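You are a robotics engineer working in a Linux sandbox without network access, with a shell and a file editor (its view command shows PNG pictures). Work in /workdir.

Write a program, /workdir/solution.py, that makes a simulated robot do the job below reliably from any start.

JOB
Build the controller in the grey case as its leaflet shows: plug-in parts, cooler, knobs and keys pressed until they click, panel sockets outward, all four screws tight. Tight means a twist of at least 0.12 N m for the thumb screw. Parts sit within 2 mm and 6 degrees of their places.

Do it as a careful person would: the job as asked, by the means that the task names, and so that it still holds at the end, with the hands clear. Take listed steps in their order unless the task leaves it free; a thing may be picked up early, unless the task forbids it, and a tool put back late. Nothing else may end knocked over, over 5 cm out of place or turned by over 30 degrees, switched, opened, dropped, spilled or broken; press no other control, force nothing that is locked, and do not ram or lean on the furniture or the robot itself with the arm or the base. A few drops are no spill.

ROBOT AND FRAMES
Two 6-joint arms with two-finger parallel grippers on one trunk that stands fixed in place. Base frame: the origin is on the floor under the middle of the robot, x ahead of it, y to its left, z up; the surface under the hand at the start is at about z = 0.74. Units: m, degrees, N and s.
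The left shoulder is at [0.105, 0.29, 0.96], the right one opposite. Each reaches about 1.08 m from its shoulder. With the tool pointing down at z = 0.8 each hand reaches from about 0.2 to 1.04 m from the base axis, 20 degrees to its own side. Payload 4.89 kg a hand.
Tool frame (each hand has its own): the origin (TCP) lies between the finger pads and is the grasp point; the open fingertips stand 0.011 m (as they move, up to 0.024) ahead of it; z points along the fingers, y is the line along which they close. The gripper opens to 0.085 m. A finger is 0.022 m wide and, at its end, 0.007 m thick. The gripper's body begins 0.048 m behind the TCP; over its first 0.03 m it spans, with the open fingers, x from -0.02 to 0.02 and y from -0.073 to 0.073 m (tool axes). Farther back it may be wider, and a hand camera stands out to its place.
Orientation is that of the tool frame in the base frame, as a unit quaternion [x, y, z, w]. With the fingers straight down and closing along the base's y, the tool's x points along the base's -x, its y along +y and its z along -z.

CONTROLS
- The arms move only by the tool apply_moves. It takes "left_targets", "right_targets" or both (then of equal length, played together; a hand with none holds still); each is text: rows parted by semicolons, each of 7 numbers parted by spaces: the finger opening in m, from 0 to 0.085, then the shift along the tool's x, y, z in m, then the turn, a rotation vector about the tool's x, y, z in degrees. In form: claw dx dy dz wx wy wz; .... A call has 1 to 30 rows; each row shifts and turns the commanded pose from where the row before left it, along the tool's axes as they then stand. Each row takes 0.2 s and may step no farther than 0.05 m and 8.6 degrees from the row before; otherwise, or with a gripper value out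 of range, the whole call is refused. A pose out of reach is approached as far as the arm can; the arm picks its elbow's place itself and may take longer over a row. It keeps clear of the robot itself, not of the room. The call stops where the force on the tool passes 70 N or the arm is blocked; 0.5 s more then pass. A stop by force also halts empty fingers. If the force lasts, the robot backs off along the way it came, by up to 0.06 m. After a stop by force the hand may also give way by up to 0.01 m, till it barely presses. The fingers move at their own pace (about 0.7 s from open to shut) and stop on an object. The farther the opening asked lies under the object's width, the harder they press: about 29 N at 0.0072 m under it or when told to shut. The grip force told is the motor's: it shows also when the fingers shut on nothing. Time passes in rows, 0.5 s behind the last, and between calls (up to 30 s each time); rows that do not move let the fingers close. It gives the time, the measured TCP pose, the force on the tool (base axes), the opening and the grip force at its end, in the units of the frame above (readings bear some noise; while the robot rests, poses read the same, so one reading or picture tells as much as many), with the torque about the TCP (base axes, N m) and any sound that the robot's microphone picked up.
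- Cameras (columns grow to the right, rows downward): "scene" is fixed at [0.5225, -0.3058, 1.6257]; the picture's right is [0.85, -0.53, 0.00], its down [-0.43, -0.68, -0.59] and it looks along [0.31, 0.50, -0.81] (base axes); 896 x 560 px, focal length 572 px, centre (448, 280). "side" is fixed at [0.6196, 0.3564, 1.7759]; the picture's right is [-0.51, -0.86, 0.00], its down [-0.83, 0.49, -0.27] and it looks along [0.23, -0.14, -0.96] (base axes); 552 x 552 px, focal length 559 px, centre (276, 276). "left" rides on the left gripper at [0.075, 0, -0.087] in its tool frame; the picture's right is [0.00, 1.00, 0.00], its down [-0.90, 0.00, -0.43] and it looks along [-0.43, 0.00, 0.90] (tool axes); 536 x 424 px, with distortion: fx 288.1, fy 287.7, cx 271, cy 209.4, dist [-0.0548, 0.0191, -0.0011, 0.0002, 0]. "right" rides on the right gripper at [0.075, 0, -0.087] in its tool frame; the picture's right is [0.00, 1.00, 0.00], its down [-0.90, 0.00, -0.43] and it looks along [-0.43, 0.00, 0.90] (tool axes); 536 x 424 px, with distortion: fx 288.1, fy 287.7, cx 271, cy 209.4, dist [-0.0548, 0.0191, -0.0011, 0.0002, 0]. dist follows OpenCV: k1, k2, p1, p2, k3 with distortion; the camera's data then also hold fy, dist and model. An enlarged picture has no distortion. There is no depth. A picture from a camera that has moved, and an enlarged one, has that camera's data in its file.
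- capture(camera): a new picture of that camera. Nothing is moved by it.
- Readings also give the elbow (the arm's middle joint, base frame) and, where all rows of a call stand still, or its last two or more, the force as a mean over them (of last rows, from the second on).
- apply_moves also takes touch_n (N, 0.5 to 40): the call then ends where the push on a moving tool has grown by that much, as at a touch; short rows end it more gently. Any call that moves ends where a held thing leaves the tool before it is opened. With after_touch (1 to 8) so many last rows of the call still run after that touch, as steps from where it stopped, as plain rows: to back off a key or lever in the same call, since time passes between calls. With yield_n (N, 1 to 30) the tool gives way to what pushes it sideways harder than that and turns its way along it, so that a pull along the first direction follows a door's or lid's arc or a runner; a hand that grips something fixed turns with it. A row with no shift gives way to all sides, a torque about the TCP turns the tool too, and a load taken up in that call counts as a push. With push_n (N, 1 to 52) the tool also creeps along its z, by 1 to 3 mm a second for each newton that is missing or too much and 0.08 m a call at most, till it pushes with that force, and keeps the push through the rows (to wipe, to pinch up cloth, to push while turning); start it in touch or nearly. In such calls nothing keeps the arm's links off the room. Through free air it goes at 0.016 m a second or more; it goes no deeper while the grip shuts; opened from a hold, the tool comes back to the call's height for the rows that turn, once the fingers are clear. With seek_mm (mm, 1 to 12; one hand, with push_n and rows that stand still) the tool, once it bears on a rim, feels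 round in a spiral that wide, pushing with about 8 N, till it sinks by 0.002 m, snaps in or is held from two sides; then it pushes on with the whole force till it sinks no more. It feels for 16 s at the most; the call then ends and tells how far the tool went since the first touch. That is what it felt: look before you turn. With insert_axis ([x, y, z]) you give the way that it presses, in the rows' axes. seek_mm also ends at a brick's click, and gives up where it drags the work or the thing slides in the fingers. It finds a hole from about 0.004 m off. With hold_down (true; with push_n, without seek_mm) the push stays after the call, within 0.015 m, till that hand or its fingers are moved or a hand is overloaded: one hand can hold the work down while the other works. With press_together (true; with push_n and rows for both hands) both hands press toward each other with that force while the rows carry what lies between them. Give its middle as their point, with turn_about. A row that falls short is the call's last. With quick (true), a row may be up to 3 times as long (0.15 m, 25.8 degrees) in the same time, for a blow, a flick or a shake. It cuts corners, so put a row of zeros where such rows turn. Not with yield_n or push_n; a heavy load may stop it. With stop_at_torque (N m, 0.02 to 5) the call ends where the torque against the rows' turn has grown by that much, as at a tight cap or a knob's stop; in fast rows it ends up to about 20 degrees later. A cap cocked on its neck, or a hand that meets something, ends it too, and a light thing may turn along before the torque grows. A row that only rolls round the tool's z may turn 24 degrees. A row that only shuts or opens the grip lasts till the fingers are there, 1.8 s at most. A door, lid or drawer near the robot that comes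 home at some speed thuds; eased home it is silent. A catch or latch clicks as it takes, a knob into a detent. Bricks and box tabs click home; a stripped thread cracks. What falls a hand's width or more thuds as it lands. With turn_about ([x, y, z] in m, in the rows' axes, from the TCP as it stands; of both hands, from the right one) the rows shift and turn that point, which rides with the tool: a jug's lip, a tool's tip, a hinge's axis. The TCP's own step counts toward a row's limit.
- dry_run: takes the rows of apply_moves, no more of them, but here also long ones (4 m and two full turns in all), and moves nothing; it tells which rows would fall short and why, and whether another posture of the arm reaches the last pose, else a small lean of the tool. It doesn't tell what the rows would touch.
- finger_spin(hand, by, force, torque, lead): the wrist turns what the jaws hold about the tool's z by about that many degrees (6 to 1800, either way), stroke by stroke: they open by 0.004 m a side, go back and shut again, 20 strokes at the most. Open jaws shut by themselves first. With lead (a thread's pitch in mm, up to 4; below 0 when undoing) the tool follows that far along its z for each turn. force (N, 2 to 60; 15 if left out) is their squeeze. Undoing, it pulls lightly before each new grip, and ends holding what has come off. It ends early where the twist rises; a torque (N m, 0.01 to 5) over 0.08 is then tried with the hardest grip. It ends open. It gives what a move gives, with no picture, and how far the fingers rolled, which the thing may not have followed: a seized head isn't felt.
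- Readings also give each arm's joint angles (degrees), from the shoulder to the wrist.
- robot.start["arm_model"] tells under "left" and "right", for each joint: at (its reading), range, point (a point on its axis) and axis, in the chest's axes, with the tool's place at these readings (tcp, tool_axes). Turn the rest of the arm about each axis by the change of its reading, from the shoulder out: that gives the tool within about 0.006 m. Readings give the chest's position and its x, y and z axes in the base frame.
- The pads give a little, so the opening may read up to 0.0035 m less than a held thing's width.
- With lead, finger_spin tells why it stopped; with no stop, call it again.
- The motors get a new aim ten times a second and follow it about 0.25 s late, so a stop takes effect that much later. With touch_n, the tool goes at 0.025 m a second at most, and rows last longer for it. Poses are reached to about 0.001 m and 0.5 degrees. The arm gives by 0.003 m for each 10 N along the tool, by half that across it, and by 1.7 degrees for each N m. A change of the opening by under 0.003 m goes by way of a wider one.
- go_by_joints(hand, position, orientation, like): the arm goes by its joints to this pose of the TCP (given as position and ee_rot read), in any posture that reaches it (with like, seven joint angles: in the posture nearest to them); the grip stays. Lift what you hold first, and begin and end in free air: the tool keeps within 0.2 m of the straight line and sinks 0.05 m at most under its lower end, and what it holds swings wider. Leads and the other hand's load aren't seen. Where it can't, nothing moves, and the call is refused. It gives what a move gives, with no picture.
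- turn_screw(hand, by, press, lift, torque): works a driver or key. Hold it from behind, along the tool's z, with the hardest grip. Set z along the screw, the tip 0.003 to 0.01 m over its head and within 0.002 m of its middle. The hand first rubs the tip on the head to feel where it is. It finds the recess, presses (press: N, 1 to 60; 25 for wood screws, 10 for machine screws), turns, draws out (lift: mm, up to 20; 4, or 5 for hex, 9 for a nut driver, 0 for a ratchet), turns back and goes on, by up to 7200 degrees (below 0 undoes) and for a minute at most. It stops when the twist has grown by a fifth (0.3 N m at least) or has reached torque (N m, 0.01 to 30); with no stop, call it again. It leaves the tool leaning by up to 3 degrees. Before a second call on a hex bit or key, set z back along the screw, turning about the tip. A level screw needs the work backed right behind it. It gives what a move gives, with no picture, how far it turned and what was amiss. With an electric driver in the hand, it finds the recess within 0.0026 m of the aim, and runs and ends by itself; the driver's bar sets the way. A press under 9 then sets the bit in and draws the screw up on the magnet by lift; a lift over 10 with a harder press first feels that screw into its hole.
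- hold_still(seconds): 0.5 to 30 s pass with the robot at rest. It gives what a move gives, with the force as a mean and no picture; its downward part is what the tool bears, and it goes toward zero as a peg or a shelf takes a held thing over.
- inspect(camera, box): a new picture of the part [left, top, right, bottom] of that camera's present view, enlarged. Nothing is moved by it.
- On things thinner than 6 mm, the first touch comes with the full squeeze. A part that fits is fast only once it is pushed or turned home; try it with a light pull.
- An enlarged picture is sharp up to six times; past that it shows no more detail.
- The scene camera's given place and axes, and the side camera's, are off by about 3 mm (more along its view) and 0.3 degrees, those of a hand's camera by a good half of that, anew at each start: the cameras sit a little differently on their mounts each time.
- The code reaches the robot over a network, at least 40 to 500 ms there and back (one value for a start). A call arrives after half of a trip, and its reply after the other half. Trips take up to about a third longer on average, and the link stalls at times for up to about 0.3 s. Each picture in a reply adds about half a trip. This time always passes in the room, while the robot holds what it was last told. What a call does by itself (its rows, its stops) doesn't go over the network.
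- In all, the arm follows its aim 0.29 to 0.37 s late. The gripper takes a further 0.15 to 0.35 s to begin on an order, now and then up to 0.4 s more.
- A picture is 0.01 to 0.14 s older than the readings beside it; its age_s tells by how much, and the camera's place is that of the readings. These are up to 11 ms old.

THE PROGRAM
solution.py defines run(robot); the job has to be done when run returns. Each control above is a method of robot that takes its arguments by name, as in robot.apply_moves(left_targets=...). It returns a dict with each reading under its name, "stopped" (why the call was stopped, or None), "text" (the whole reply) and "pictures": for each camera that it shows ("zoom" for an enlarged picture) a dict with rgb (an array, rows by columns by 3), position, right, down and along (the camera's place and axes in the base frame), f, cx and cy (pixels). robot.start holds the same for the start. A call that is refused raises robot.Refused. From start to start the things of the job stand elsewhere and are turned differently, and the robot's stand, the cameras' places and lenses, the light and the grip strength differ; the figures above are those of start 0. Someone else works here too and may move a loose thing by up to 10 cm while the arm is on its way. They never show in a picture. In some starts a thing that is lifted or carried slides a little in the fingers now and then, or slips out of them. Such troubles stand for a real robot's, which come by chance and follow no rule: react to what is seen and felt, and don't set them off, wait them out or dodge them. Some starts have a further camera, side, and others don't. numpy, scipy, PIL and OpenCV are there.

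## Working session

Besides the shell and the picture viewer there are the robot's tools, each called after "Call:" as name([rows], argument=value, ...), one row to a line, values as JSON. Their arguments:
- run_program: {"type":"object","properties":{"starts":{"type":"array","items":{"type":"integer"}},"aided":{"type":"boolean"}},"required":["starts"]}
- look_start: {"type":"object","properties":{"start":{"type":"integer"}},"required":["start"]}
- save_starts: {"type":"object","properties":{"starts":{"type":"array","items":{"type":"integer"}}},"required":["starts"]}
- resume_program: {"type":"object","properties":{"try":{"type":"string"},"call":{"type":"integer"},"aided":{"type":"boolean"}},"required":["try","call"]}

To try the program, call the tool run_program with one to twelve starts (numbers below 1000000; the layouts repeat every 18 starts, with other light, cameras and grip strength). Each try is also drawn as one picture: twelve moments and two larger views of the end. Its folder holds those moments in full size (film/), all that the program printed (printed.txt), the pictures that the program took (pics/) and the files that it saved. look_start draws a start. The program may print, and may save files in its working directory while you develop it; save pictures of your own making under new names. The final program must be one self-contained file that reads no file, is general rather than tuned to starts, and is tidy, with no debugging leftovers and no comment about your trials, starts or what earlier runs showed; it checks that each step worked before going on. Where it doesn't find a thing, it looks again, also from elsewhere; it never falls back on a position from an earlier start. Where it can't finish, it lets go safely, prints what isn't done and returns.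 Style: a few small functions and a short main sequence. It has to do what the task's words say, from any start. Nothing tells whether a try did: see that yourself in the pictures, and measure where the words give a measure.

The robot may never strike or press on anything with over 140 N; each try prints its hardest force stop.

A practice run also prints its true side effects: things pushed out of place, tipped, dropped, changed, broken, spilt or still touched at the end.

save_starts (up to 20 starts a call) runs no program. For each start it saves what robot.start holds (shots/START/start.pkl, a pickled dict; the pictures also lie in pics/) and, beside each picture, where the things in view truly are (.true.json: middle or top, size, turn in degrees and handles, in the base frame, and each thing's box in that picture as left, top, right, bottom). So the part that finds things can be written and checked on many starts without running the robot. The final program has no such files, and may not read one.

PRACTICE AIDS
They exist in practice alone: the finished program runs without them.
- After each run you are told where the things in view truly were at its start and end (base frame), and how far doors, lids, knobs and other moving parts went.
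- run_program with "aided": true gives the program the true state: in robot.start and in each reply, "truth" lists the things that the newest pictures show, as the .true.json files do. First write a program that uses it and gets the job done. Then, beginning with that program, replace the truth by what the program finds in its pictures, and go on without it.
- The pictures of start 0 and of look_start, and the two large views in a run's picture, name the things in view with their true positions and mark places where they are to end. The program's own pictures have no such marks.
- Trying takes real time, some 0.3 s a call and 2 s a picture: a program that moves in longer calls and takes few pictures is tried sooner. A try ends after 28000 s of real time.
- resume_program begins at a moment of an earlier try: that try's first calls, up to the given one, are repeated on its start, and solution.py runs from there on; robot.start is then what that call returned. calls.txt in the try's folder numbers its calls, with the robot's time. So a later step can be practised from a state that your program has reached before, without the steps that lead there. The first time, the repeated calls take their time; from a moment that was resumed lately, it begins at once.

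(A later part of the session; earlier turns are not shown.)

View /workdir/w/m0.png

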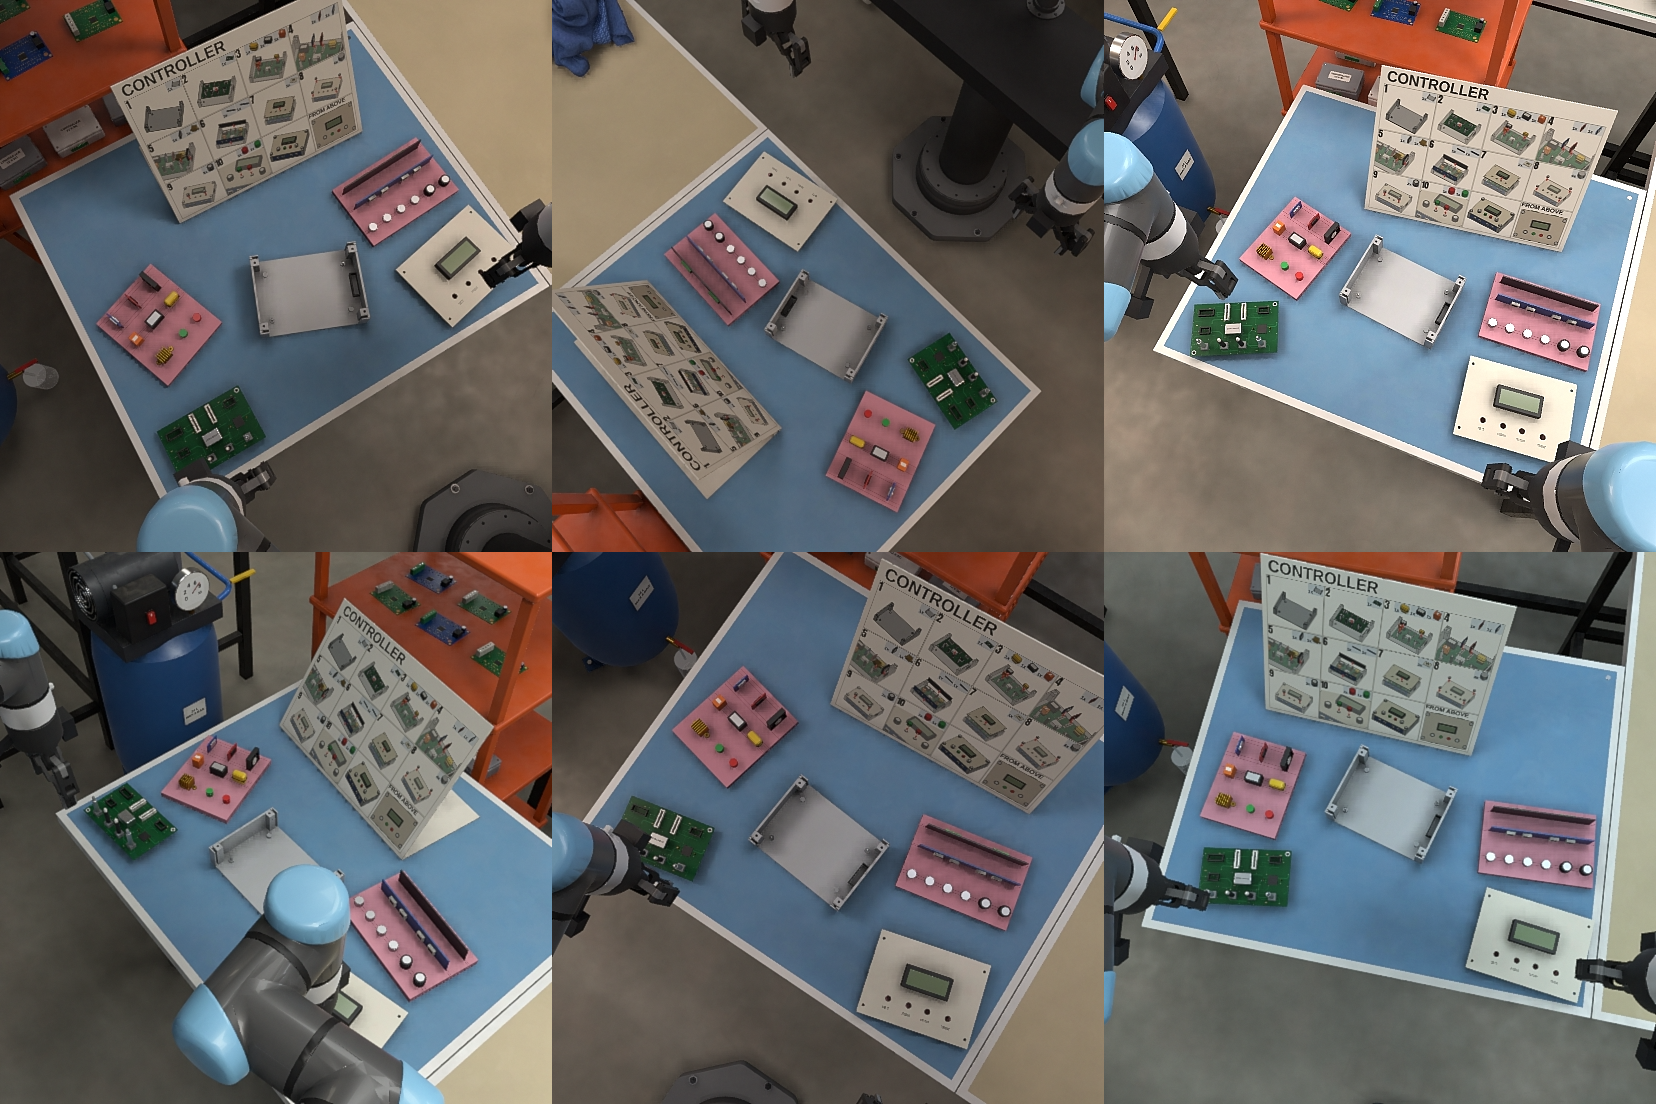

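View /workdir/w/m1.png

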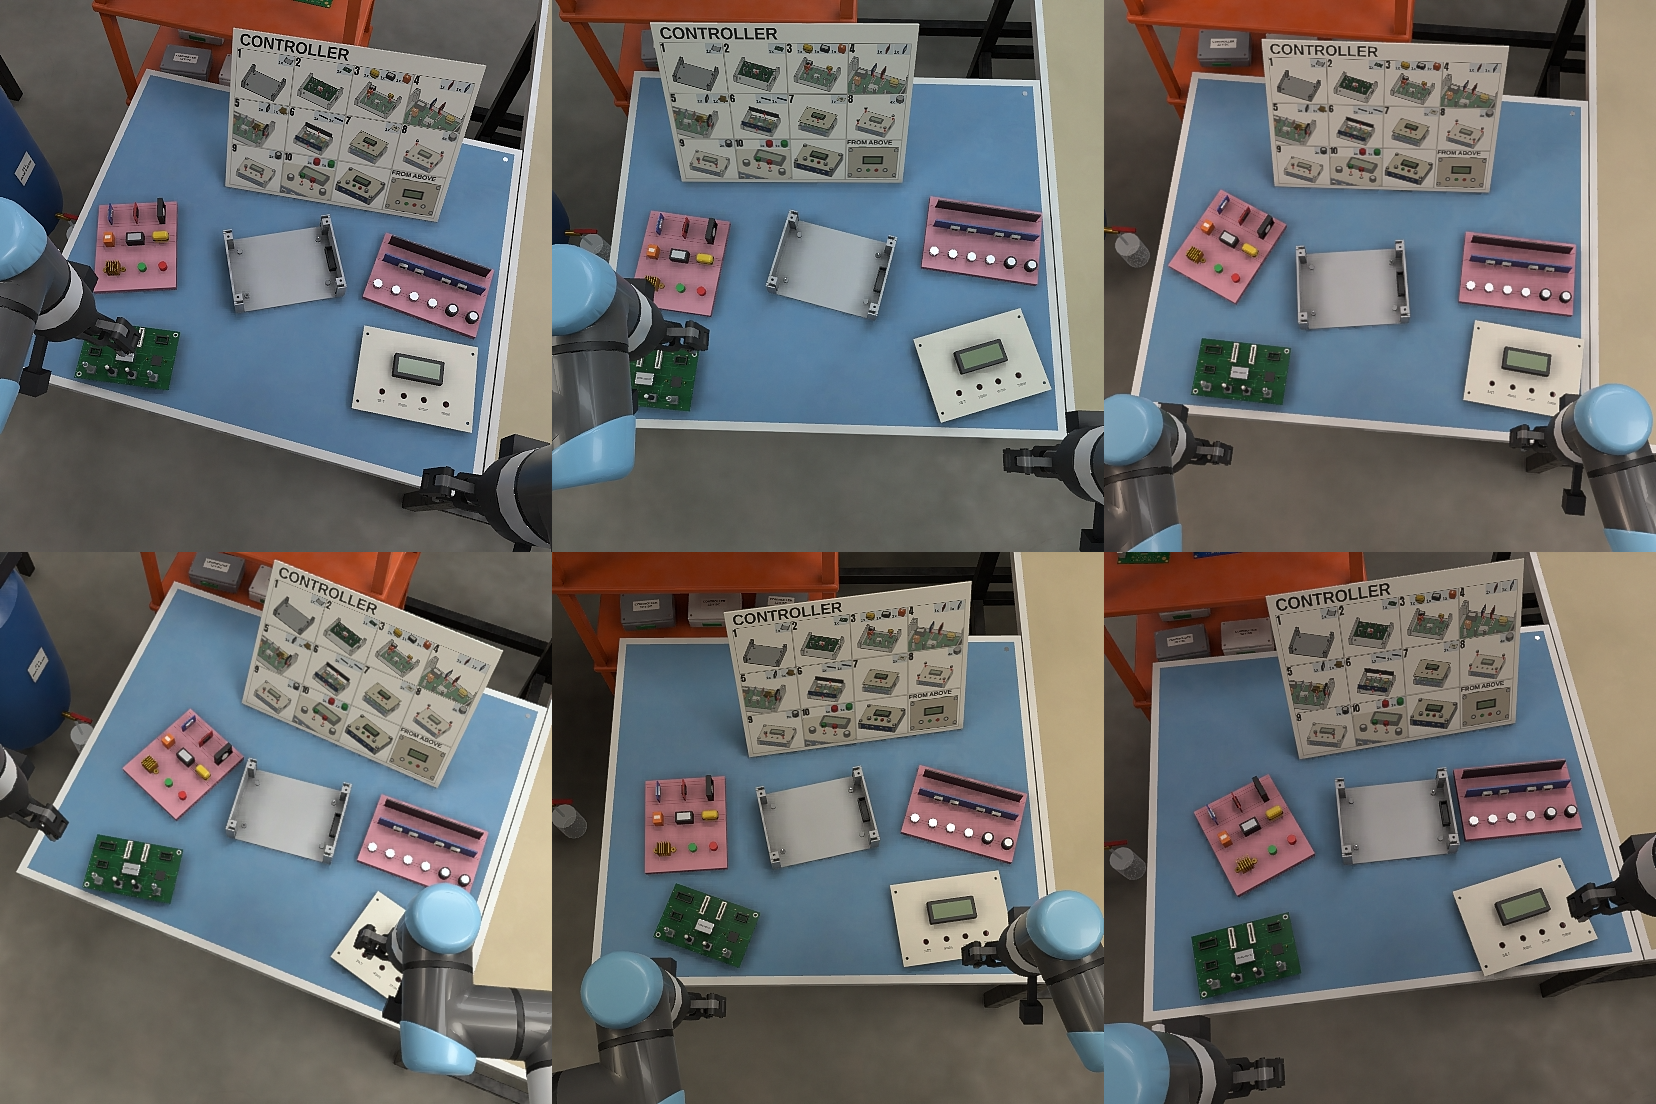

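View /workdir/w/m2.png

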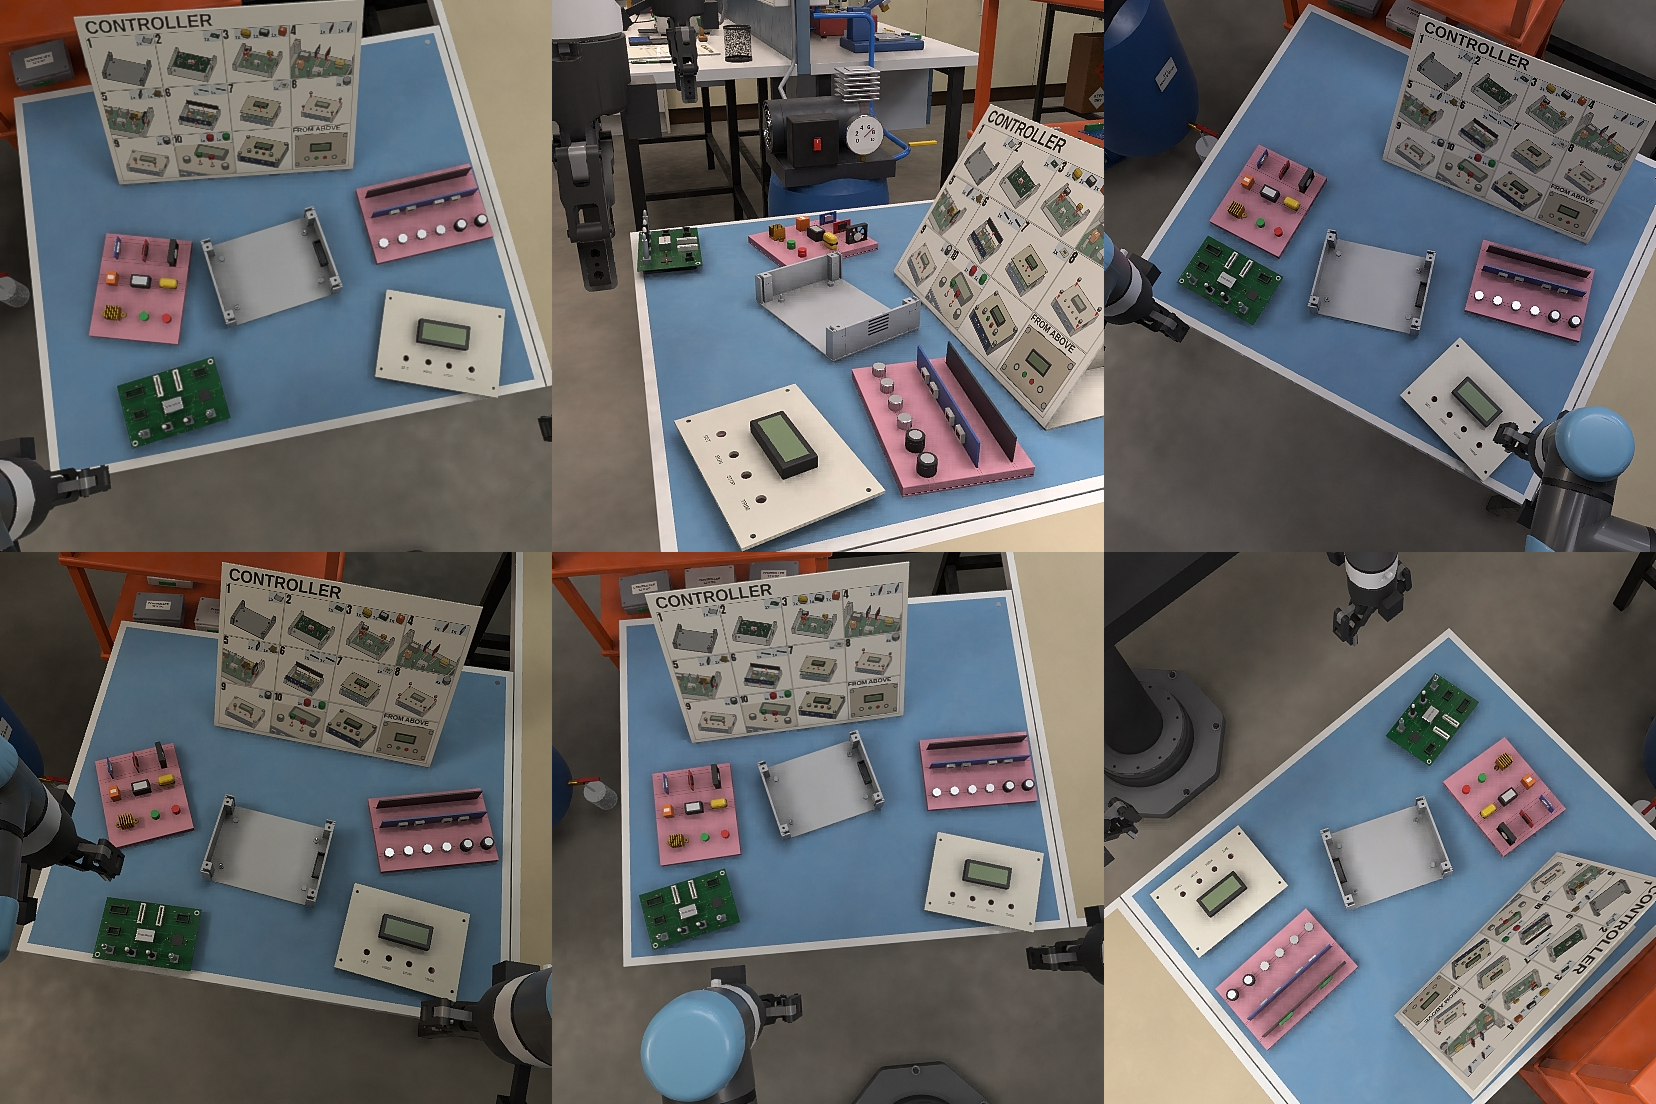

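```bash
cd /workdir; cat > w/tab.py <<'E'
import json,glob,numpy as np
for s in range(18):
    d={}
    for c in ['side','scene','left','right']:
        t=json.load(open(f'shots/{s}/pics/000_{c}.true.json'))
        if len(t['things'])>len(d): d=t['things']
    print(s,len(d),' | '.join(f"{x['name'].split()[-1][:5]} {x['centre'][0]:.3f} {x['centre'][1]:.3f} {x['yaw']:.0f}" for x in d if x['name'] in('controller case','main board','controller cover','power brick','input panel')))
    print('      ',[ (x['name'][:7],x['yaw']) for x in d if x['name'] not in('controller case','main board','controller cover')])
E
python3 w/tab.py
```

```text
0 16 case 0.807 0.179 -112 | board 0.671 0.461 -91 | panel 0.905 -0.078 -87 | cover 0.704 -0.098 -79 | brick 0.903 0.453 -70
       [('case fa', -70.0), ('input p', -87.0), ('output ', -87.0), ('plug-in', 20.0), ('power b', -70.0), ('radio c', -70.0), ('input c', 110.0), ('backup ', -70.0), ('process', -70.0), ('key cap', -70.0), ('key cap', -70.0), ('thumb s', -87.0), ('thumb s', -87.0)]
1 16 case 0.808 0.203 -74 | board 0.701 0.454 -101 | panel 0.889 -0.043 -91 | cover 0.687 -0.070 -79 | brick 0.906 0.455 -70
       [('case fa', -70.0), ('input p', -91.0), ('output ', -91.0), ('plug-in', 20.0), ('power b', -70.0), ('radio c', -70.0), ('input c', 110.0), ('backup ', -70.0), ('process', -70.0), ('key cap', -70.0), ('key cap', -70.0), ('thumb s', -91.0), ('thumb s', -91.0)]
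2 16 case 0.861 0.184 -97 | board 0.677 0.459 -66 | panel 0.916 -0.084 -88 | cover 0.723 -0.086 -85 | brick 0.888 0.423 -105
       [('case fa', -105.0), ('input p', -88.0), ('output ', -88.0), ('plug-in', -15.0), ('power b', -105.0), ('radio c', -105.0), ('input c', 75.0), ('backup ', -105.0), ('process', -105.0), ('key cap', -105.0), ('key cap', -105.0), ('thumb s', -88.0), ('thumb s', -88.0)]
3 16 case 0.824 0.205 -89 | board 0.683 0.474 -86 | panel 0.930 -0.032 -99 | cover 0.722 -0.057 -78 | brick 0.887 0.467 -67
       [('case fa', -67.0), ('input p', -99.0), ('output ', -99.0), ('plug-in', 23.0), ('power b', -67.0), ('radio c', -67.0), ('input c', 113.0), ('backup ', -67.0), ('process', -67.0), ('key cap', -67.0), ('key cap', -67.0), ('thumb s', -99.0), ('thumb s', -99.0)]
4 16 case 0.816 0.204 -95 | board 0.670 0.447 -78 | panel 0.925 -0.040 -79 | cover 0.704 -0.088 -75 | brick 0.923 0.453 -103
       [('case fa', -103.0), ('input p', -79.0), ('output ', -79.0), ('plug-in', -13.0), ('power b', -103.0), ('radio c', -103.0), ('input c', 77.0), ('backup ', -103.0), ('process', -103.0), ('key cap', -103.0), ('key cap', -103.0), ('thumb s', -79.0), ('thumb s', -79.0)]
5 16 case 0.892 0.187 -105 | board 0.707 0.425 -81 | panel 0.883 -0.095 -87 | cover 0.688 -0.105 -96 | brick 0.892 0.454 -96
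       [('case fa', -96.0), ('input p', -87.0), ('output ', -87.0), ('plug-in', -6.0), ('power b', -96.0), ('radio c', -96.0), ('input c', 84.0), ('backup ', -96.0), ('process', -96.0), ('key cap', -96.0), ('key cap', -96.0), ('thumb s', -87.0), ('thumb s', -87.0)]
6 16 case 0.897 0.179 -65 | board 0.664 0.396 -83 | panel 0.943 -0.089 -97 | cover 0.754 -0.094 -87 | brick 0.875 0.460 -72
       [('case fa', -72.0), ('input p', -97.0), ('output ', -97.0), ('plug-in', 18.0), ('power b', -72.0), ('radio c', -72.0), ('input c', 108.0), ('backup ', -72.0), ('process', -72.0), ('key cap', -72.0), ('key cap', -72.0), ('thumb s', -97.0), ('thumb s', -97.0)]
7 16 case 0.875 0.180 -104 | board 0.670 0.494 -94 | panel 0.945 -0.097 -98 | cover 0.706 -0.083 -72 | brick 0.886 0.457 -97
       [('case fa', -97.0), ('input p', -98.0), ('output ', -98.0), ('plug-in', -7.0), ('power b', -97.0), ('radio c', -97.0), ('input c', 83.0), ('backup ', -97.0), ('process', -97.0), ('key cap', -97.0), ('key cap', -97.0), ('thumb s', -98.0), ('thumb s', -98.0)]
8 16 case 0.839 0.214 -82 | board 0.664 0.397 -92 | panel 0.903 -0.093 -92 | cover 0.710 -0.108 -96 | brick 0.910 0.455 -115
       [('case fa', -115.0), ('input p', -92.0), ('output ', -92.0), ('plug-in', -25.0), ('power b', -115.0), ('radio c', -115.0), ('input c', 65.0), ('backup ', -115.0), ('process', -115.0), ('key cap', -115.0), ('key cap', -115.0), ('thumb s', -92.0), ('thumb s', -92.0)]
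9 16 case 0.875 0.166 -84 | board 0.668 0.390 -79 | panel 0.917 -0.088 -89 | cover 0.696 -0.117 -105 | brick 0.904 0.391 -112
       [('case fa', -112.0), ('input p', -89.0), ('output ', -89.0), ('plug-in', -22.0), ('power b', -112.0), ('radio c', -112.0), ('input c', 68.0), ('backup ', -112.0), ('process', -112.0), ('key cap', -112.0), ('key cap', -112.0), ('thumb s', -89.0), ('thumb s', -89.0)]
10 16 case 0.884 0.190 -78 | board 0.687 0.387 -110 | panel 0.905 -0.089 -107 | cover 0.696 -0.050 -82 | brick 0.887 0.436 -87
       [('case fa', -87.0), ('input p', -107.0), ('output ', -107.0), ('plug-in', 3.0), ('power b', -87.0), ('radio c', -87.0), ('input c', 93.0), ('backup ', -87.0), ('process', -87.0), ('key cap', -87.0), ('key cap', -87.0), ('thumb s', -107.0), ('thumb s', -107.0)]
11 16 case 0.879 0.149 -90 | board 0.668 0.423 -82 | panel 0.902 -0.076 -91 | cover 0.678 -0.042 -79 | brick 0.890 0.405 -66
       [('case fa', -66.0), ('input p', -91.0), ('output ', -91.0), ('plug-in', 24.0), ('power b', -66.0), ('radio c', -66.0), ('input c', 114.0), ('backup ', -66.0), ('process', -66.0), ('key cap', -66.0), ('key cap', -66.0), ('thumb s', -91.0), ('thumb s', -91.0)]
12 16 case 0.864 0.181 -83 | board 0.674 0.379 -84 | panel 0.923 -0.101 -87 | cover 0.686 -0.071 -111 | brick 0.881 0.402 -106
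       [('case fa', -106.0), ('input p', -87.0), ('output ', -87.0), ('plug-in', -16.0), ('power b', -106.0), ('radio c', -106.0), ('input c', 74.0), ('backup ', -106.0), ('process', -106.0), ('key cap', -106.0), ('key cap', -106.0), ('thumb s', -87.0), ('thumb s', -87.0)]
13 16 case 0.858 0.180 -72 | board 0.646 0.463 -94 | panel 0.903 -0.085 -94 | cover 0.704 -0.104 -78 | brick 0.901 0.435 -75
       [('case fa', -75.0), ('input p', -94.0), ('output ', -94.0), ('plug-in', 15.0), ('power b', -75.0), ('radio c', -75.0), ('input c', 105.0), ('backup ', -75.0), ('process', -75.0), ('key cap', -75.0), ('key cap', -75.0), ('thumb s', -94.0), ('thumb s', -94.0)]
14 16 case 0.803 0.185 -75 | board 0.689 0.418 -91 | panel 0.938 -0.070 -78 | cover 0.686 -0.070 -108 | brick 0.867 0.437 -90
       [('case fa', -90.0), ('input p', -78.0), ('output ', -78.0), ('plug-in', 0.0), ('power b', -90.0), ('radio c', -90.0), ('input c', 90.0), ('backup ', -90.0), ('process', -90.0), ('key cap', -90.0), ('key cap', -90.0), ('thumb s', -78.0), ('thumb s', -78.0)]
15 16 case 0.817 0.199 -96 | board 0.644 0.376 -88 | panel 0.917 -0.081 -75 | cover 0.699 -0.046 -97 | brick 0.900 0.449 -66
       [('case fa', -66.0), ('input p', -75.0), ('output ', -75.0), ('plug-in', 24.0), ('power b', -66.0), ('radio c', -66.0), ('input c', 114.0), ('backup ', -66.0), ('process', -66.0), ('key cap', -66.0), ('key cap', -66.0), ('thumb s', -75.0), ('thumb s', -75.0)]
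16 16 case 0.886 0.206 -76 | board 0.677 0.465 -77 | panel 0.903 -0.099 -90 | cover 0.680 -0.080 -107 | brick 0.864 0.447 -86
       [('case fa', -86.0), ('input p', -90.0), ('output ', -90.0), ('plug-in', 4.0), ('power b', -86.0), ('radio c', -86.0), ('input c', 94.0), ('backup ', -86.0), ('process', -86.0), ('key cap', -86.0), ('key cap', -86.0), ('thumb s', -90.0), ('thumb s', -90.0)]
17 16 case 0.851 0.182 -112 | board 0.711 0.428 -78 | panel 0.909 -0.095 -89 | cover 0.700 -0.086 -91 | brick 0.920 0.423 -95
       [('case fa', -95.0), ('input p', -89.0), ('output ', -89.0), ('plug-in', -5.0), ('power b', -95.0), ('radio c', -95.0), ('input c', 85.0), ('backup ', -95.0), ('process', -95.0), ('key cap', -95.0), ('key cap', -95.0), ('thumb s', -89.0), ('thumb s', -89.0)]
```

```bash
cd /workdir; cat > solution.py <<'E'
import numpy as np, cv2
def run(robot):
    st=robot.start
    print(st.get('truth'))
    x0,y0,x1,y1=100,20,362,192
    r=robot.inspect(camera='side',box=[x0,y0,x1,y1])
    print(r['text'], {k:(v if k!='rgb' else v.shape) for k,v in r['pictures']['zoom'].items()})
    for i in range(3):
        for j in range(2):
            robot.inspect(camera='side',box=[100+i*85,30+j*72,100+i*85+92,30+j*72+92])
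E
```

```text
(no output)
```

Call:
run_program(starts=[7], aided=true)

```text
start 7: the program ran to its end; ended at 1 s after 7 calls; force stops 0; side effects: none; picture: runs/002_start7/film.png
truly, at the start (base frame, m): controller case middle [0.875, 0.18, 0.764], turned -104.0 degrees; main board middle [0.67, 0.494, 0.78], turned -94.0 degrees; case fan middle [0.933, 0.402, 0.763], turned -97.0 degrees; input panel middle [0.945, -0.097, 0.764], turned -98.0 degrees; output panel middle [0.988, -0.103, 0.764], turned -98.0 degrees; controller cover middle [0.706, -0.083, 0.764], turned -72.0 degrees; plug-in relay middle [0.892, 0.504, 0.761], turned -7.0 degrees; power brick middle [0.886, 0.457, 0.759], turned -97.0 degrees; radio card middle [0.945, 0.498, 0.761], turned -97.0 degrees; input card middle [0.939, 0.45, 0.761], turned 83.0 degrees; backup battery middle [0.88, 0.409, 0.762], turned -97.0 degrees; processor cooler middle [0.833, 0.501, 0.764], turned -97.0 degrees; key cap middle [0.826, 0.45, 0.759], turned -97.0 degrees; key cap middle [0.822, 0.412, 0.759], turned -97.0 degrees; thumb screw middle [0.908, -0.004, 0.754], turned -98.0 degrees; thumb screw middle [0.903, -0.038, 0.754], turned -98.0 degrees
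truly, at the end (base frame, m): controller case middle [0.875, 0.18, 0.764], turned -104.0 degrees; main board middle [0.67, 0.494, 0.78], turned -94.0 degrees; case fan middle [0.933, 0.402, 0.763], turned -97.0 degrees; input panel middle [0.945, -0.097, 0.764], turned -98.0 degrees; output panel middle [0.988, -0.103, 0.764], turned -98.0 degrees; controller cover middle [0.706, -0.083, 0.764], turned -72.0 degrees; plug-in relay middle [0.892, 0.504, 0.761], turned -7.0 degrees; power brick middle [0.886, 0.457, 0.759], turned -97.0 degrees; radio card middle [0.945, 0.498, 0.761], turned -97.0 degrees; input card middle [0.939, 0.45, 0.761], turned 83.0 degrees; backup battery middle [0.88, 0.409, 0.762], turned -97.0 degrees; processor cooler middle [0.833, 0.501, 0.764], turned -97.0 degrees; key cap middle [0.826, 0.45, 0.759], turned -97.0 degrees; key cap middle [0.822, 0.412, 0.759], turned -97.0 degrees; thumb screw middle [0.908, -0.004, 0.754], turned -98.0 degrees; thumb screw middle [0.903, -0.038, 0.754], turned -98.0 degrees
0, 'tilt': 0, 'foot_top_z': [0.74, 0.788]}, {'name': 'main board', 'centre': [0.67, 0.494, 0.78], 'size': [0.164, 0.104, 0.053], 'yaw': -94.0, 'tilt': 0, 'foot_top_z': [0.754, 0.807]}, {'name': 'case fan', 'centre': [0.933, 0.402, 0.763], 'size': [0.01, 0.04, 0.04], 'yaw': -97.0, 'tilt': 0, 'foot_top_z': [0.743, 0.783]}, {'name': 'input panel', 'centre': [0.945, -0.097, 0.764], 'size': [0.187, 0.007, 0.042], 'yaw': -98.0, 'tilt': 1, 'foot_top_z': [0.743, 0.785]}, {'name': 'output panel', 'centre': [0.988, -0.103, 0.764], 'size': [0.187, 0.007, 0.042], 'yaw': -98.0, 'tilt': 1, 'foot_top_z': [0.743, 0.785]}, {'name': 'controller cover', 'centre': [0.706, -0.083, 0.764], 'size': [0.2, 0.148, 0.02], 'yaw': -72.0, 'tilt': 0, 'foot_top_z':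 [0.754, 0.774]}, {'name': 'plug-in relay', 'centre': [0.892, 0.504, 0.761], 'size': [0.021, 0.016, 0.029], 'yaw': -7.0, 'tilt': 0, 'foot_top_z': [0.747, 0.776]}, {'name': 'power brick', 'centre': [0.886, 0.457, 0.759], 'size': [0.032, 0.02, 0.025], 'yaw': -97.0, 'tilt': 0, 'foot_top_z': [0.747, 0.772]}, {'name': 'radio card', 'centre': [0.945, 0.498, 0.761], 'size': [0.008, 0.036, 0.028], 'yaw': -97.0, 'tilt': 0, 'foot_top_z': [0.747, 0.775]}, {'name': 'input card', 'centre': [0.939, 0.45, 0.761], 'size': [0.008, 0.036, 0.028], 'yaw': 83.0, 'tilt': 0, 'foot_top_z': [0.747, 0.775]}, {'name': 'backup battery', 'centre': [0.88, 0.409, 0.762], 'size': [0.029, 0.015, 0.031], 'yaw': -97.0, 'tilt': 0, 'foot_top_z': [0.747, 0.778]}, {'name': 'processor cooler', 'centre': [0.833, 0.501, 0.764], 'size': [0.042, 0.022, 0.022], 'yaw': -97.0, 'tilt': 0, 'foot_top_z': [0.753, 0.775]}, {'name': 'key cap', 'centre': [0.826, 0.45, 0.759], 'size': [0.015, 0.015, 0.013], 'yaw': -97.0, 'tilt': 0, 'foot_top_z': [0.753, 0.766]}, {'name': 'key cap', 'centre': [0.822, 0.412, 0.759], 'size': [0.015, 0.015, 0.013], 'yaw': -97.0, 'tilt': 0, 'foot_top_z': [0.753, 0.766]}, {'name': 'thumb screw', 'centre': [0.908, -0.004, 0.754], 'size': [0.016, 0.016, 0.022], 'yaw': -98.0, 'tilt': 0, 'foot_top_z': [0.743, 0.765]}, {'name': 'thumb screw', 'centre': [0.903, -0.038, 0.754], 'size': [0.016, 0.016, 0.022], 'yaw': -98.0, 'tilt': 0, 'foot_top_z': [0.743, 0.765]}]
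2.11 times; it has an f, cx and cy of its own {'position': array([0.5611, 0.1792, 1.8077]), 'right': array([ 0.0274, -0.9996,  0.    ]), 'down': array([-0.9624, -0.0264, -0.2702]), 'along': array([ 0.2701,  0.0074, -0.9628]), 'f': 1272.9, 'cx': 370.8, 'cy': 581.5, 'age_s': 0.114, 'rgb': (552, 552, 3)}
```

Call:
look_start(start=7)

```text
time: 0.0
left_position: [0.681, 0.3993, 1.0467]
left_ee_rot: [0.0, 1.0, 0.0, 0.0]
left_ft_force: [0.3, -0.3, 0.6]
left_torque: [-0.01, 0.01, 0.01]
left_finger_gap: 0.0851
left_grasp_force: 0.0
left_joint angles: [-10.6, 16.8, 0.0, 84.7, 101.5, 90.0, -10.6]
left_elbow: [0.1807, 0.4364, 1.3699]
right_position: [0.5522, -0.0957, 1.0435]
right_ee_rot: [0.0, 1.0, 0.0, 0.0]
right_ft_force: [-0.1, 0.5, 0.7]
right_torque: [0.01, -0.01, 0.0]
right_finger_gap: 0.0851
right_grasp_force: 0.1
right_joint angles: [20.2, 12.5, 0.0, 90.7, 103.2, 90.0, 20.2]
right_elbow: [0.1414, -0.3811, 1.3745]
chest position: [-0.0, -0.0, 0.96]
chest axes: [[1.0, -0.0002, 0.0], [0.0002, 1.0, 0.0], [0.0, 0.0, 1.0]]
pictures: runs/003_start7/pics/000_scene.png, runs/003_start7/pics/000_right.png, runs/003_start7/pics/000_left.png, runs/003_start7/pics/000_side.png
```

```bash
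cd /workdir; ls -R runs/002_start7; cat runs/002_start7/calls.txt; python3 -c "
import cv2,glob,numpy as np
f=sorted(glob.glob('runs/002_start7/pics/*zoom.png'));print(f)
im=[cv2.imread(x) for x in f[1:]]
print([i.shape for i in im])
cv2.imwrite('w/a.png',np.vstack([np.hstack(im[j::2]) for j in range(2)]))
"
```

```text
runs/002_start7:
calls.txt
film
film.png
pics
printed.txt
solution.py

runs/002_start7/film:
00_0s.png
01_0s.png
02_0s.png
03_0s.png
04_0s.png
05_0s.png
06_1s.png
07_1s.png
08_1s.png
09_1s.png
10_1s.png
11_1s.png

runs/002_start7/pics:
000_left.json
000_left.png
000_right.json
000_right.png
000_scene.json
000_scene.png
000_side.json
000_side.png
001_zoom.json
001_zoom.png
002_zoom.json
002_zoom.png
003_zoom.json
003_zoom.png
004_zoom.json
004_zoom.png
005_zoom.json
005_zoom.png
006_zoom.json
006_zoom.png
007_zoom.json
007_zoom.png
1 0.1 s inspect
2 0.2 s inspect
3 0.3 s inspect
4 0.4 s inspect
5 0.5 s inspect
6 0.6 s inspect
7 0.7 s inspect
['runs/002_start7/pics/001_zoom.png', 'runs/002_start7/pics/002_zoom.png', 'runs/002_start7/pics/003_zoom.png', 'runs/002_start7/pics/004_zoom.png', 'runs/002_start7/pics/005_zoom.png', 'runs/002_start7/pics/006_zoom.png', 'runs/002_start7/pics/007_zoom.png']
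[(552, 552, 3), (552, 552, 3), (552, 552, 3), (552, 552, 3), (552, 552, 3), (552, 552, 3)]
```

View /workdir/w/a.png

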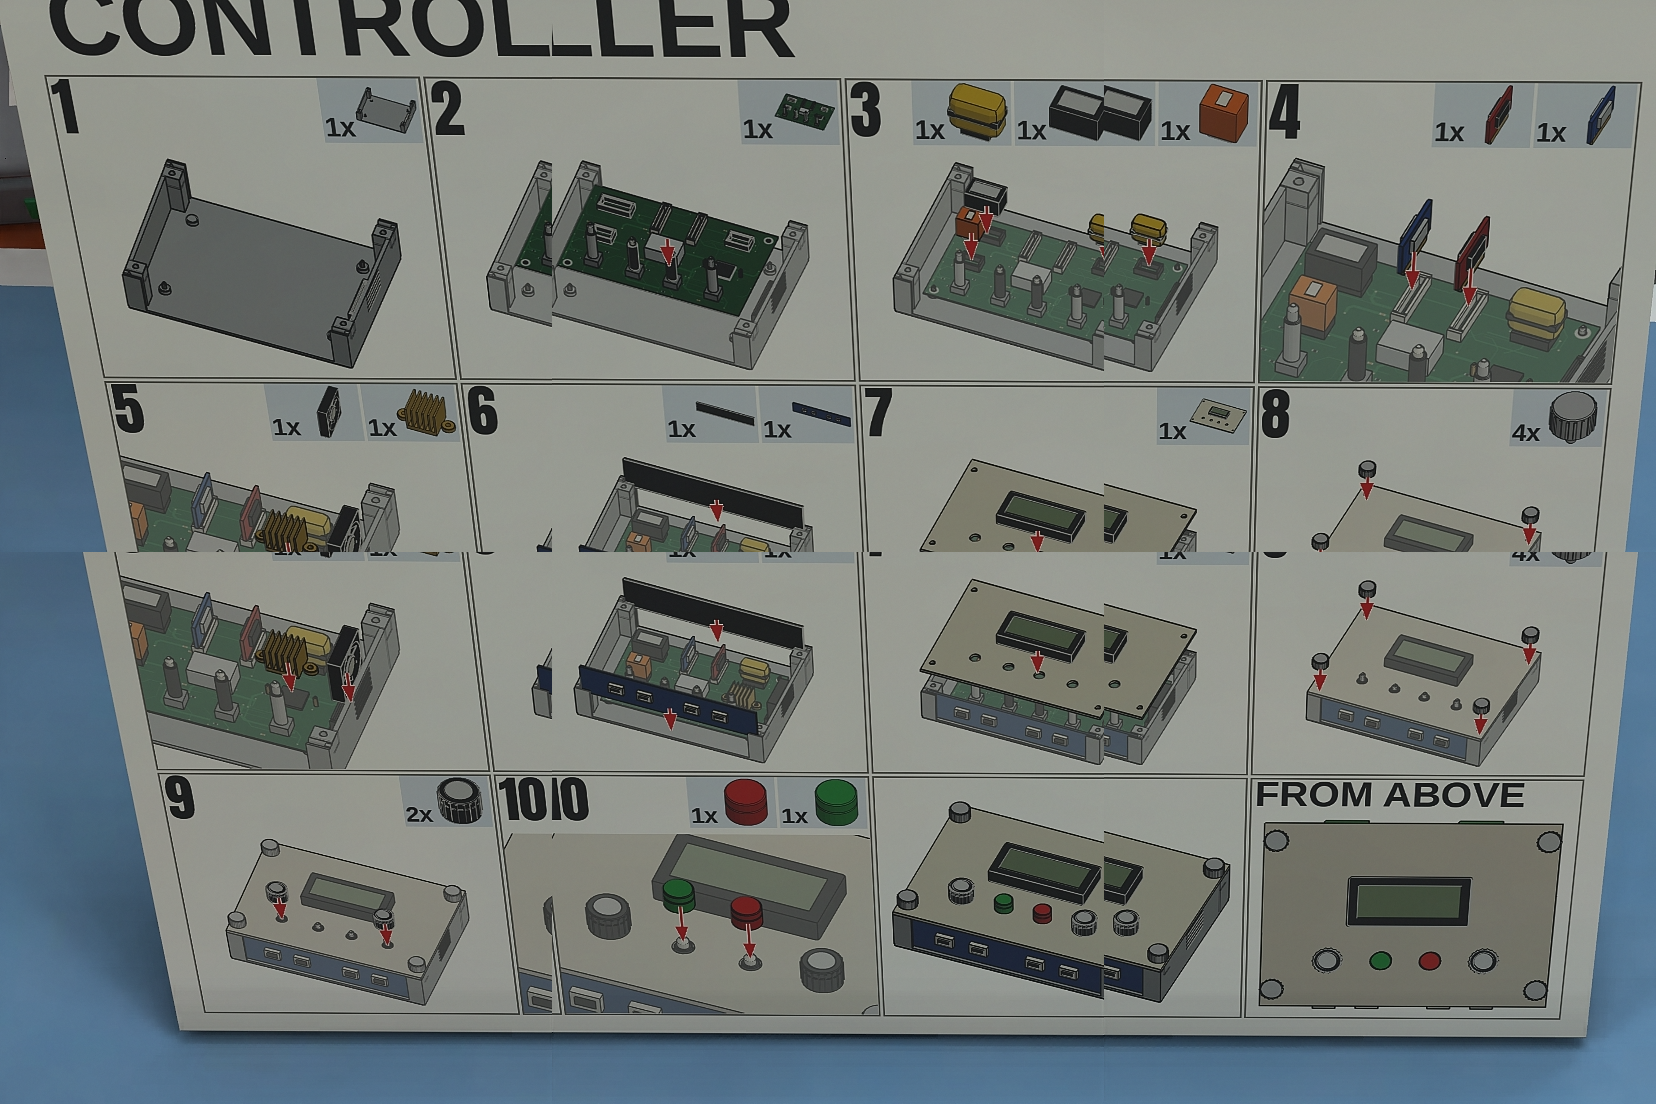

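View /workdir/runs/003_start7/pics/000_side.png

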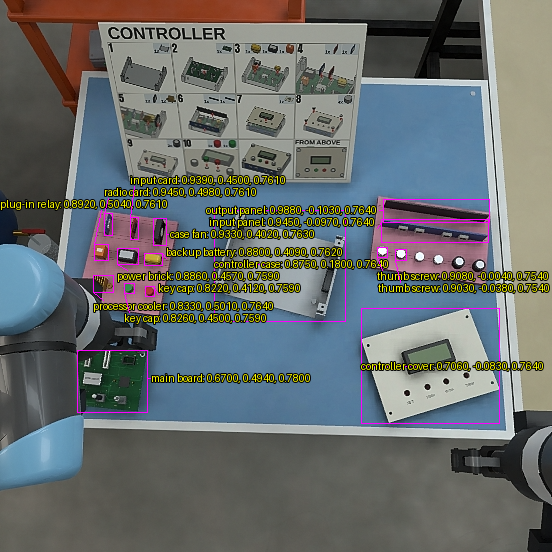

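View /workdir/runs/002_start7/film.png

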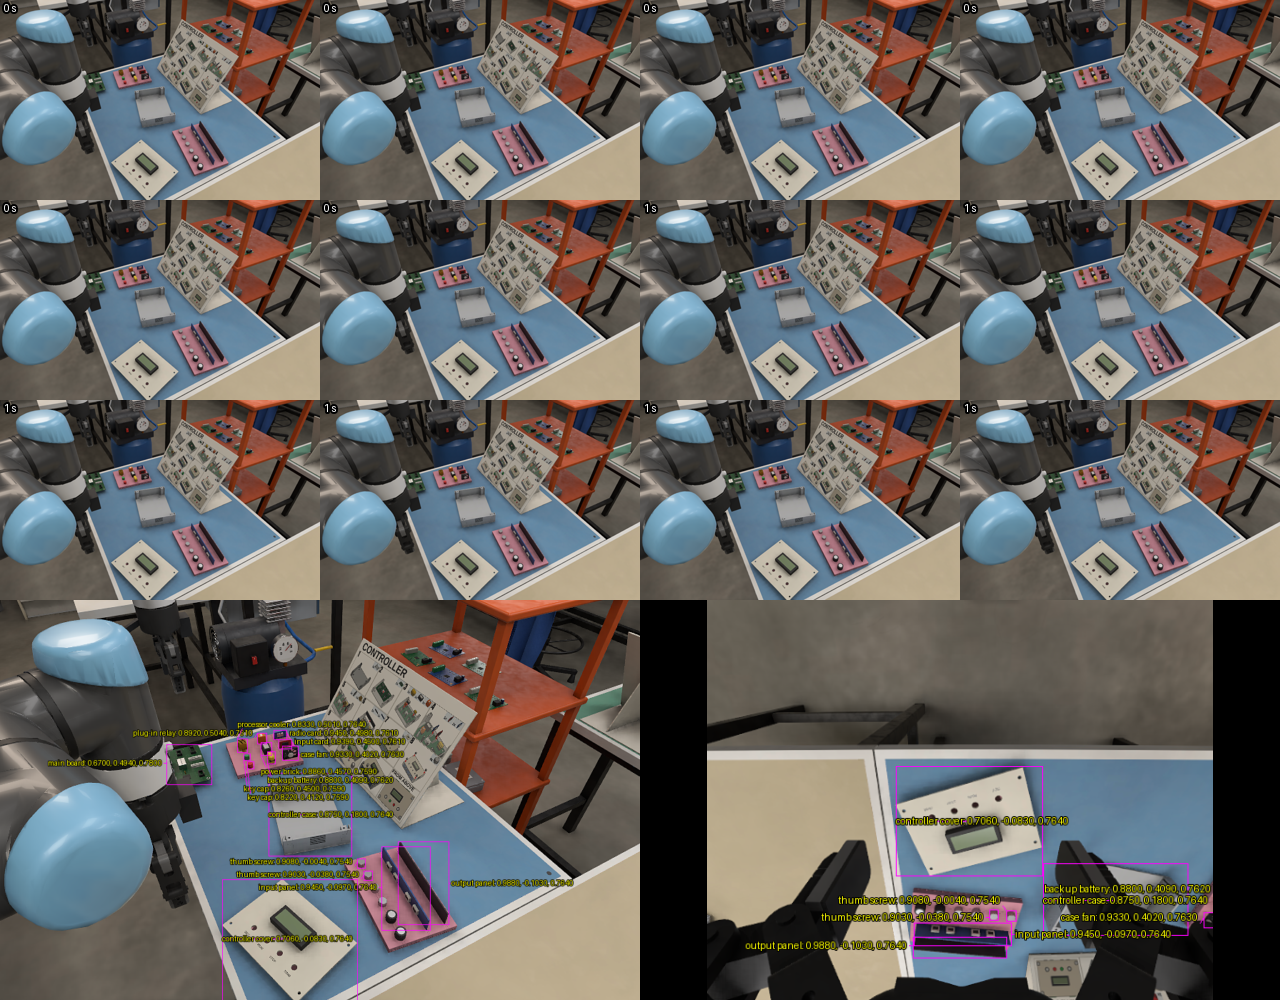

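```bash
cd /workdir; cat > w/devlib.py <<'E'
import numpy as np, cv2, time, pickle
from scipy.spatial.transform import Rotation as Rot
CAM_P=np.array([0.075,0,-0.087]); CAM_A=np.radians(25.48)
def Rz(d): return Rot.from_euler('z',d,degrees=True).as_matrix()
def Ry(d): return Rot.from_euler('y',d,degrees=True).as_matrix()
def Rx(d): return Rot.from_euler('x',d,degrees=True).as_matrix()
DOWN=np.diag([-1.,1,-1])
def down(yaw=0,lean=0):
    "yaw 0: camera on the robot side; lean>0: fingers point away from the camera side"
    return Rz(yaw)@Ry(-lean)@DOWN
class Hand:
    def __init__(s,robot,name):
        s.r=robot; s.n=name; s.take(robot.start); s.g=min(0.085,s.gap)
    def take(s,r):
        s.last=r; n=s.n
        s.p=np.array(r[n+'_position']); s.R=Rot.from_quat(r[n+'_ee_rot']).as_matrix()
        s.f=np.array(r[n+'_ft_force']); s.t=np.array(r[n+'_torque']); s.gap=r[n+'_finger_gap']; s.q=r[n+'_joint angles']
        return r
    def rows(s,way,step=0.045,turn=8):
        p,R=s.p,s.R; out=[]
        for p1,R1 in way:
            rv=Rot.from_matrix(R.T@R1).as_rotvec()
            n=max(1,int(np.ceil(max(np.linalg.norm(p1-p)/step,np.degrees(np.linalg.norm(rv))/turn))))
            d=(p1-p)/n; dR=Rot.from_rotvec(rv/n).as_matrix()
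            for i in range(n):
                out.append([s.g,*(R.T@d),*np.degrees(rv/n)]); R=R@dR
            p=p1
        return out
    def send(s,rows,**kw):
        for i in range(0,len(rows),30):
            txt='; '.join(' '.join(f'{v:.6f}' for v in r) for r in rows[i:i+30])
            r=s.take(s.r.apply_moves(**{s.n+'_targets':txt},**kw))
            if r['stopped']: break
        return r
    def go(s,p=None,R=None,g=None,step=0.045,**kw):
        if g is not None: s.g=g
        p=s.p if p is None else np.array(p,float); R=s.R if R is None else R
        return s.send(s.rows([(p,R)],step),**kw)
    def grip(s,g):
        s.g=g; return s.send([[g,0,0,0,0,0,0]])
    def cam(s):
        c,sn=np.cos(CAM_A),np.sin(CAM_A)
        return s.p+s.R@CAM_P, s.R@np.array([[0,1,0],[-c,0,-sn],[-sn,0,c]]).T
    def view(s,target,yaw,lean,dist):
        R=down(yaw,lean); along=R@np.array([-np.sin(CAM_A),0,np.cos(CAM_A)])
        return np.array(target)-dist*along-R@CAM_P,R
    def zoom(s,pt,k):
        c,M=s.cam(); v=M.T@(np.array(pt)-c); u=271+288*v[0]/v[2]; w=209.4+288*v[1]/v[2]
        hw,hh=268/k,212/k
        u=np.clip(u,hw,536-hw); w=np.clip(w,hh,424-hh)
        return s.r.inspect(camera=s.n,box=[int(u-hw),int(w-hh),int(u+hw),int(w+hh)])['pictures']['zoom']
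def truth(r,name,i=0):
    t=[x for x in r['truth'] if x['name']==name][i]
    return np.array(t['centre']),t['yaw']
E
cat > w/t1.py <<'E'
def run(robot):
    L=Hand(robot,'left'); Rr=Hand(robot,'right'); st=robot.start
    c,yaw=truth(st,'main board')
    for dy,lean,dist in [(0,-25.5,0.2),(0,15,0.2),(70,15,0.2),(-70,15,0.2)]:
        t=time.time()
        p,R=L.view([c[0],c[1],0.76],yaw+90+dy,lean,dist)
        r=L.go(p,R); print(time.time()-t, list(r['pictures']), r['stopped'], p-L.p, np.degrees(Rot.from_matrix(R.T@L.R).as_rotvec()))
        t=time.time()
        for a in(-.055,0,.055):
            for b in (-.028,.028):
                L.zoom(np.array([c[0],c[1],.76])+Rz(yaw)@[a,b,0],4.5)
        print('zoom',time.time()-t)
    print(r['text'])
    print(r.keys())
E
cat w/devlib.py w/t1.py > solution.py
```

```text
(no output)
```

Call:
run_program(starts=[3], aided=true)

```text
start 3: the program ran to its end; ended at 13 s after 28 calls; force stops 0; side effects: none; picture: runs/004_start3/film.png
truly, at the start (base frame, m): controller case middle [0.824, 0.205, 0.764], turned -89.0 degrees; main board middle [0.683, 0.474, 0.78], turned -86.0 degrees; case fan middle [0.956, 0.444, 0.763], turned -67.0 degrees; input panel middle [0.93, -0.032, 0.764], turned -99.0 degrees; output panel middle [0.973, -0.039, 0.764], turned -99.0 degrees; controller cover middle [0.722, -0.057, 0.764], turned -78.0 degrees; plug-in relay middle [0.869, 0.511, 0.761], turned 23.0 degrees; power brick middle [0.887, 0.467, 0.759], turned -67.0 degrees; radio card middle [0.918, 0.532, 0.761], turned -67.0 degrees; input card middle [0.937, 0.488, 0.761], turned 113.0 degrees; backup battery middle [0.906, 0.423, 0.762], turned -67.0 degrees; processor cooler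 middle [0.819, 0.479, 0.764], turned -67.0 degrees; key cap middle [0.84, 0.431, 0.759], turned -67.0 degrees; key cap middle [0.854, 0.396, 0.759], turned -67.0 degrees; thumb screw middle [0.895, 0.061, 0.754], turned -99.0 degrees; thumb screw middle [0.89, 0.028, 0.754], turned -99.0 degrees
truly, at the end (base frame, m): controller case middle [0.824, 0.205, 0.764], turned -89.0 degrees; main board middle [0.683, 0.474, 0.78], turned -86.0 degrees; case fan middle [0.956, 0.444, 0.763], turned -67.0 degrees; input panel middle [0.93, -0.032, 0.764], turned -99.0 degrees; output panel middle [0.973, -0.039, 0.764], turned -99.0 degrees; controller cover middle [0.722, -0.057, 0.764], turned -78.0 degrees; plug-in relay middle [0.869, 0.511, 0.761], turned 23.0 degrees; power brick middle [0.887, 0.467, 0.759], turned -67.0 degrees; radio card middle [0.918, 0.532, 0.761], turned -67.0 degrees; input card middle [0.937, 0.488, 0.761], turned 113.0 degrees; backup battery middle [0.906, 0.423, 0.762], turned -67.0 degrees; processor cooler middle [0.819, 0.479, 0.764], turned -67.0 degrees; key cap middle [0.84, 0.431, 0.759], turned -67.0 degrees; key cap middle [0.854, 0.396, 0.759], turned -67.0 degrees; thumb screw middle [0.895, 0.061, 0.754], turned -99.0 degrees; thumb screw middle [0.89, 0.028, 0.754], turned -99.0 degrees
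1.3563385009765625 [] None [ 0.00023541  0.00111427 -0.00101326] [ 0.05262539  0.17980136 -0.10404629]
zoom 4.409451961517334
1.4498867988586426 [] None [ 0.00111013 -0.00243274  0.00170241] [ 0.05184451 -0.29968215 -0.17189877]
zoom 4.1395263671875
2.04317307472229 [] None [-0.0013128   0.00087617 -0.00019759] [-0.02651771 -0.00925628  0.24057618]
zoom 4.342164993286133
2.561178684234619 [] None [-2.84867828e-04  2.59734774e-04  2.40537637e-06] [-0.32316628  0.13455873  0.07574371]
zoom 4.622242450714111
time: 12.6
left_position: [0.6691, 0.5056, 0.8475]
left_ee_rot: [0.54, 0.831, -0.068, 0.11]
left_ft_force: [-0.8, -0.1, -0.1]
left_torque: [0.02, 0.03, -0.02]
left_finger_gap: 0.0852
left_grasp_force: 0.0
left_joint angles: [-26.6, 26.5, 0.0, 104.8, 130.9, 75.1, -92.7]
left_elbow: [0.2328, 0.4986, 1.3389]
right_position: [0.581, -0.1451, 1.0316]
right_ee_rot: [0.0, 1.0, 0.0, 0.0]
right_ft_force: [0.0, -0.5, 0.4]
right_torque: [0.01, 0.02, 0.01]
right_finger_gap: 0.0852
right_grasp_force: 0.1
right_joint angles: [14.6, 12.9, 0.0, 92.0, 104.9, 90.0, 14.7]
right_elbow: [0.1485, -0.3909, 1.3751]
left joints allow a turn about the tool's z of: [80.0, -260.0]
chest position: [0.0001, 0.0001, 0.9601]
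chest axes: [[1.0, 0.0, 0.0], [0.0, 1.0, 0.0], [0.0, 0.0, 1.0]]
dict_keys(['stopped', 'text', 'time', 'left_position', 'left_ee_rot', 'left_ft_force', 'left_torque', 'left_finger_gap', 'left_grasp_force', 'left_joint angles', 'left_elbow', 'right_position', 'right_ee_rot', 'right_ft_force', 'right_torque', 'right_finger_gap', 'right_grasp_force', 'right_joint angles', 'right_elbow', "left joints allow a turn about the tool's z of", 'chest position', 'chest axes', 'truth', 'pictures'])
```

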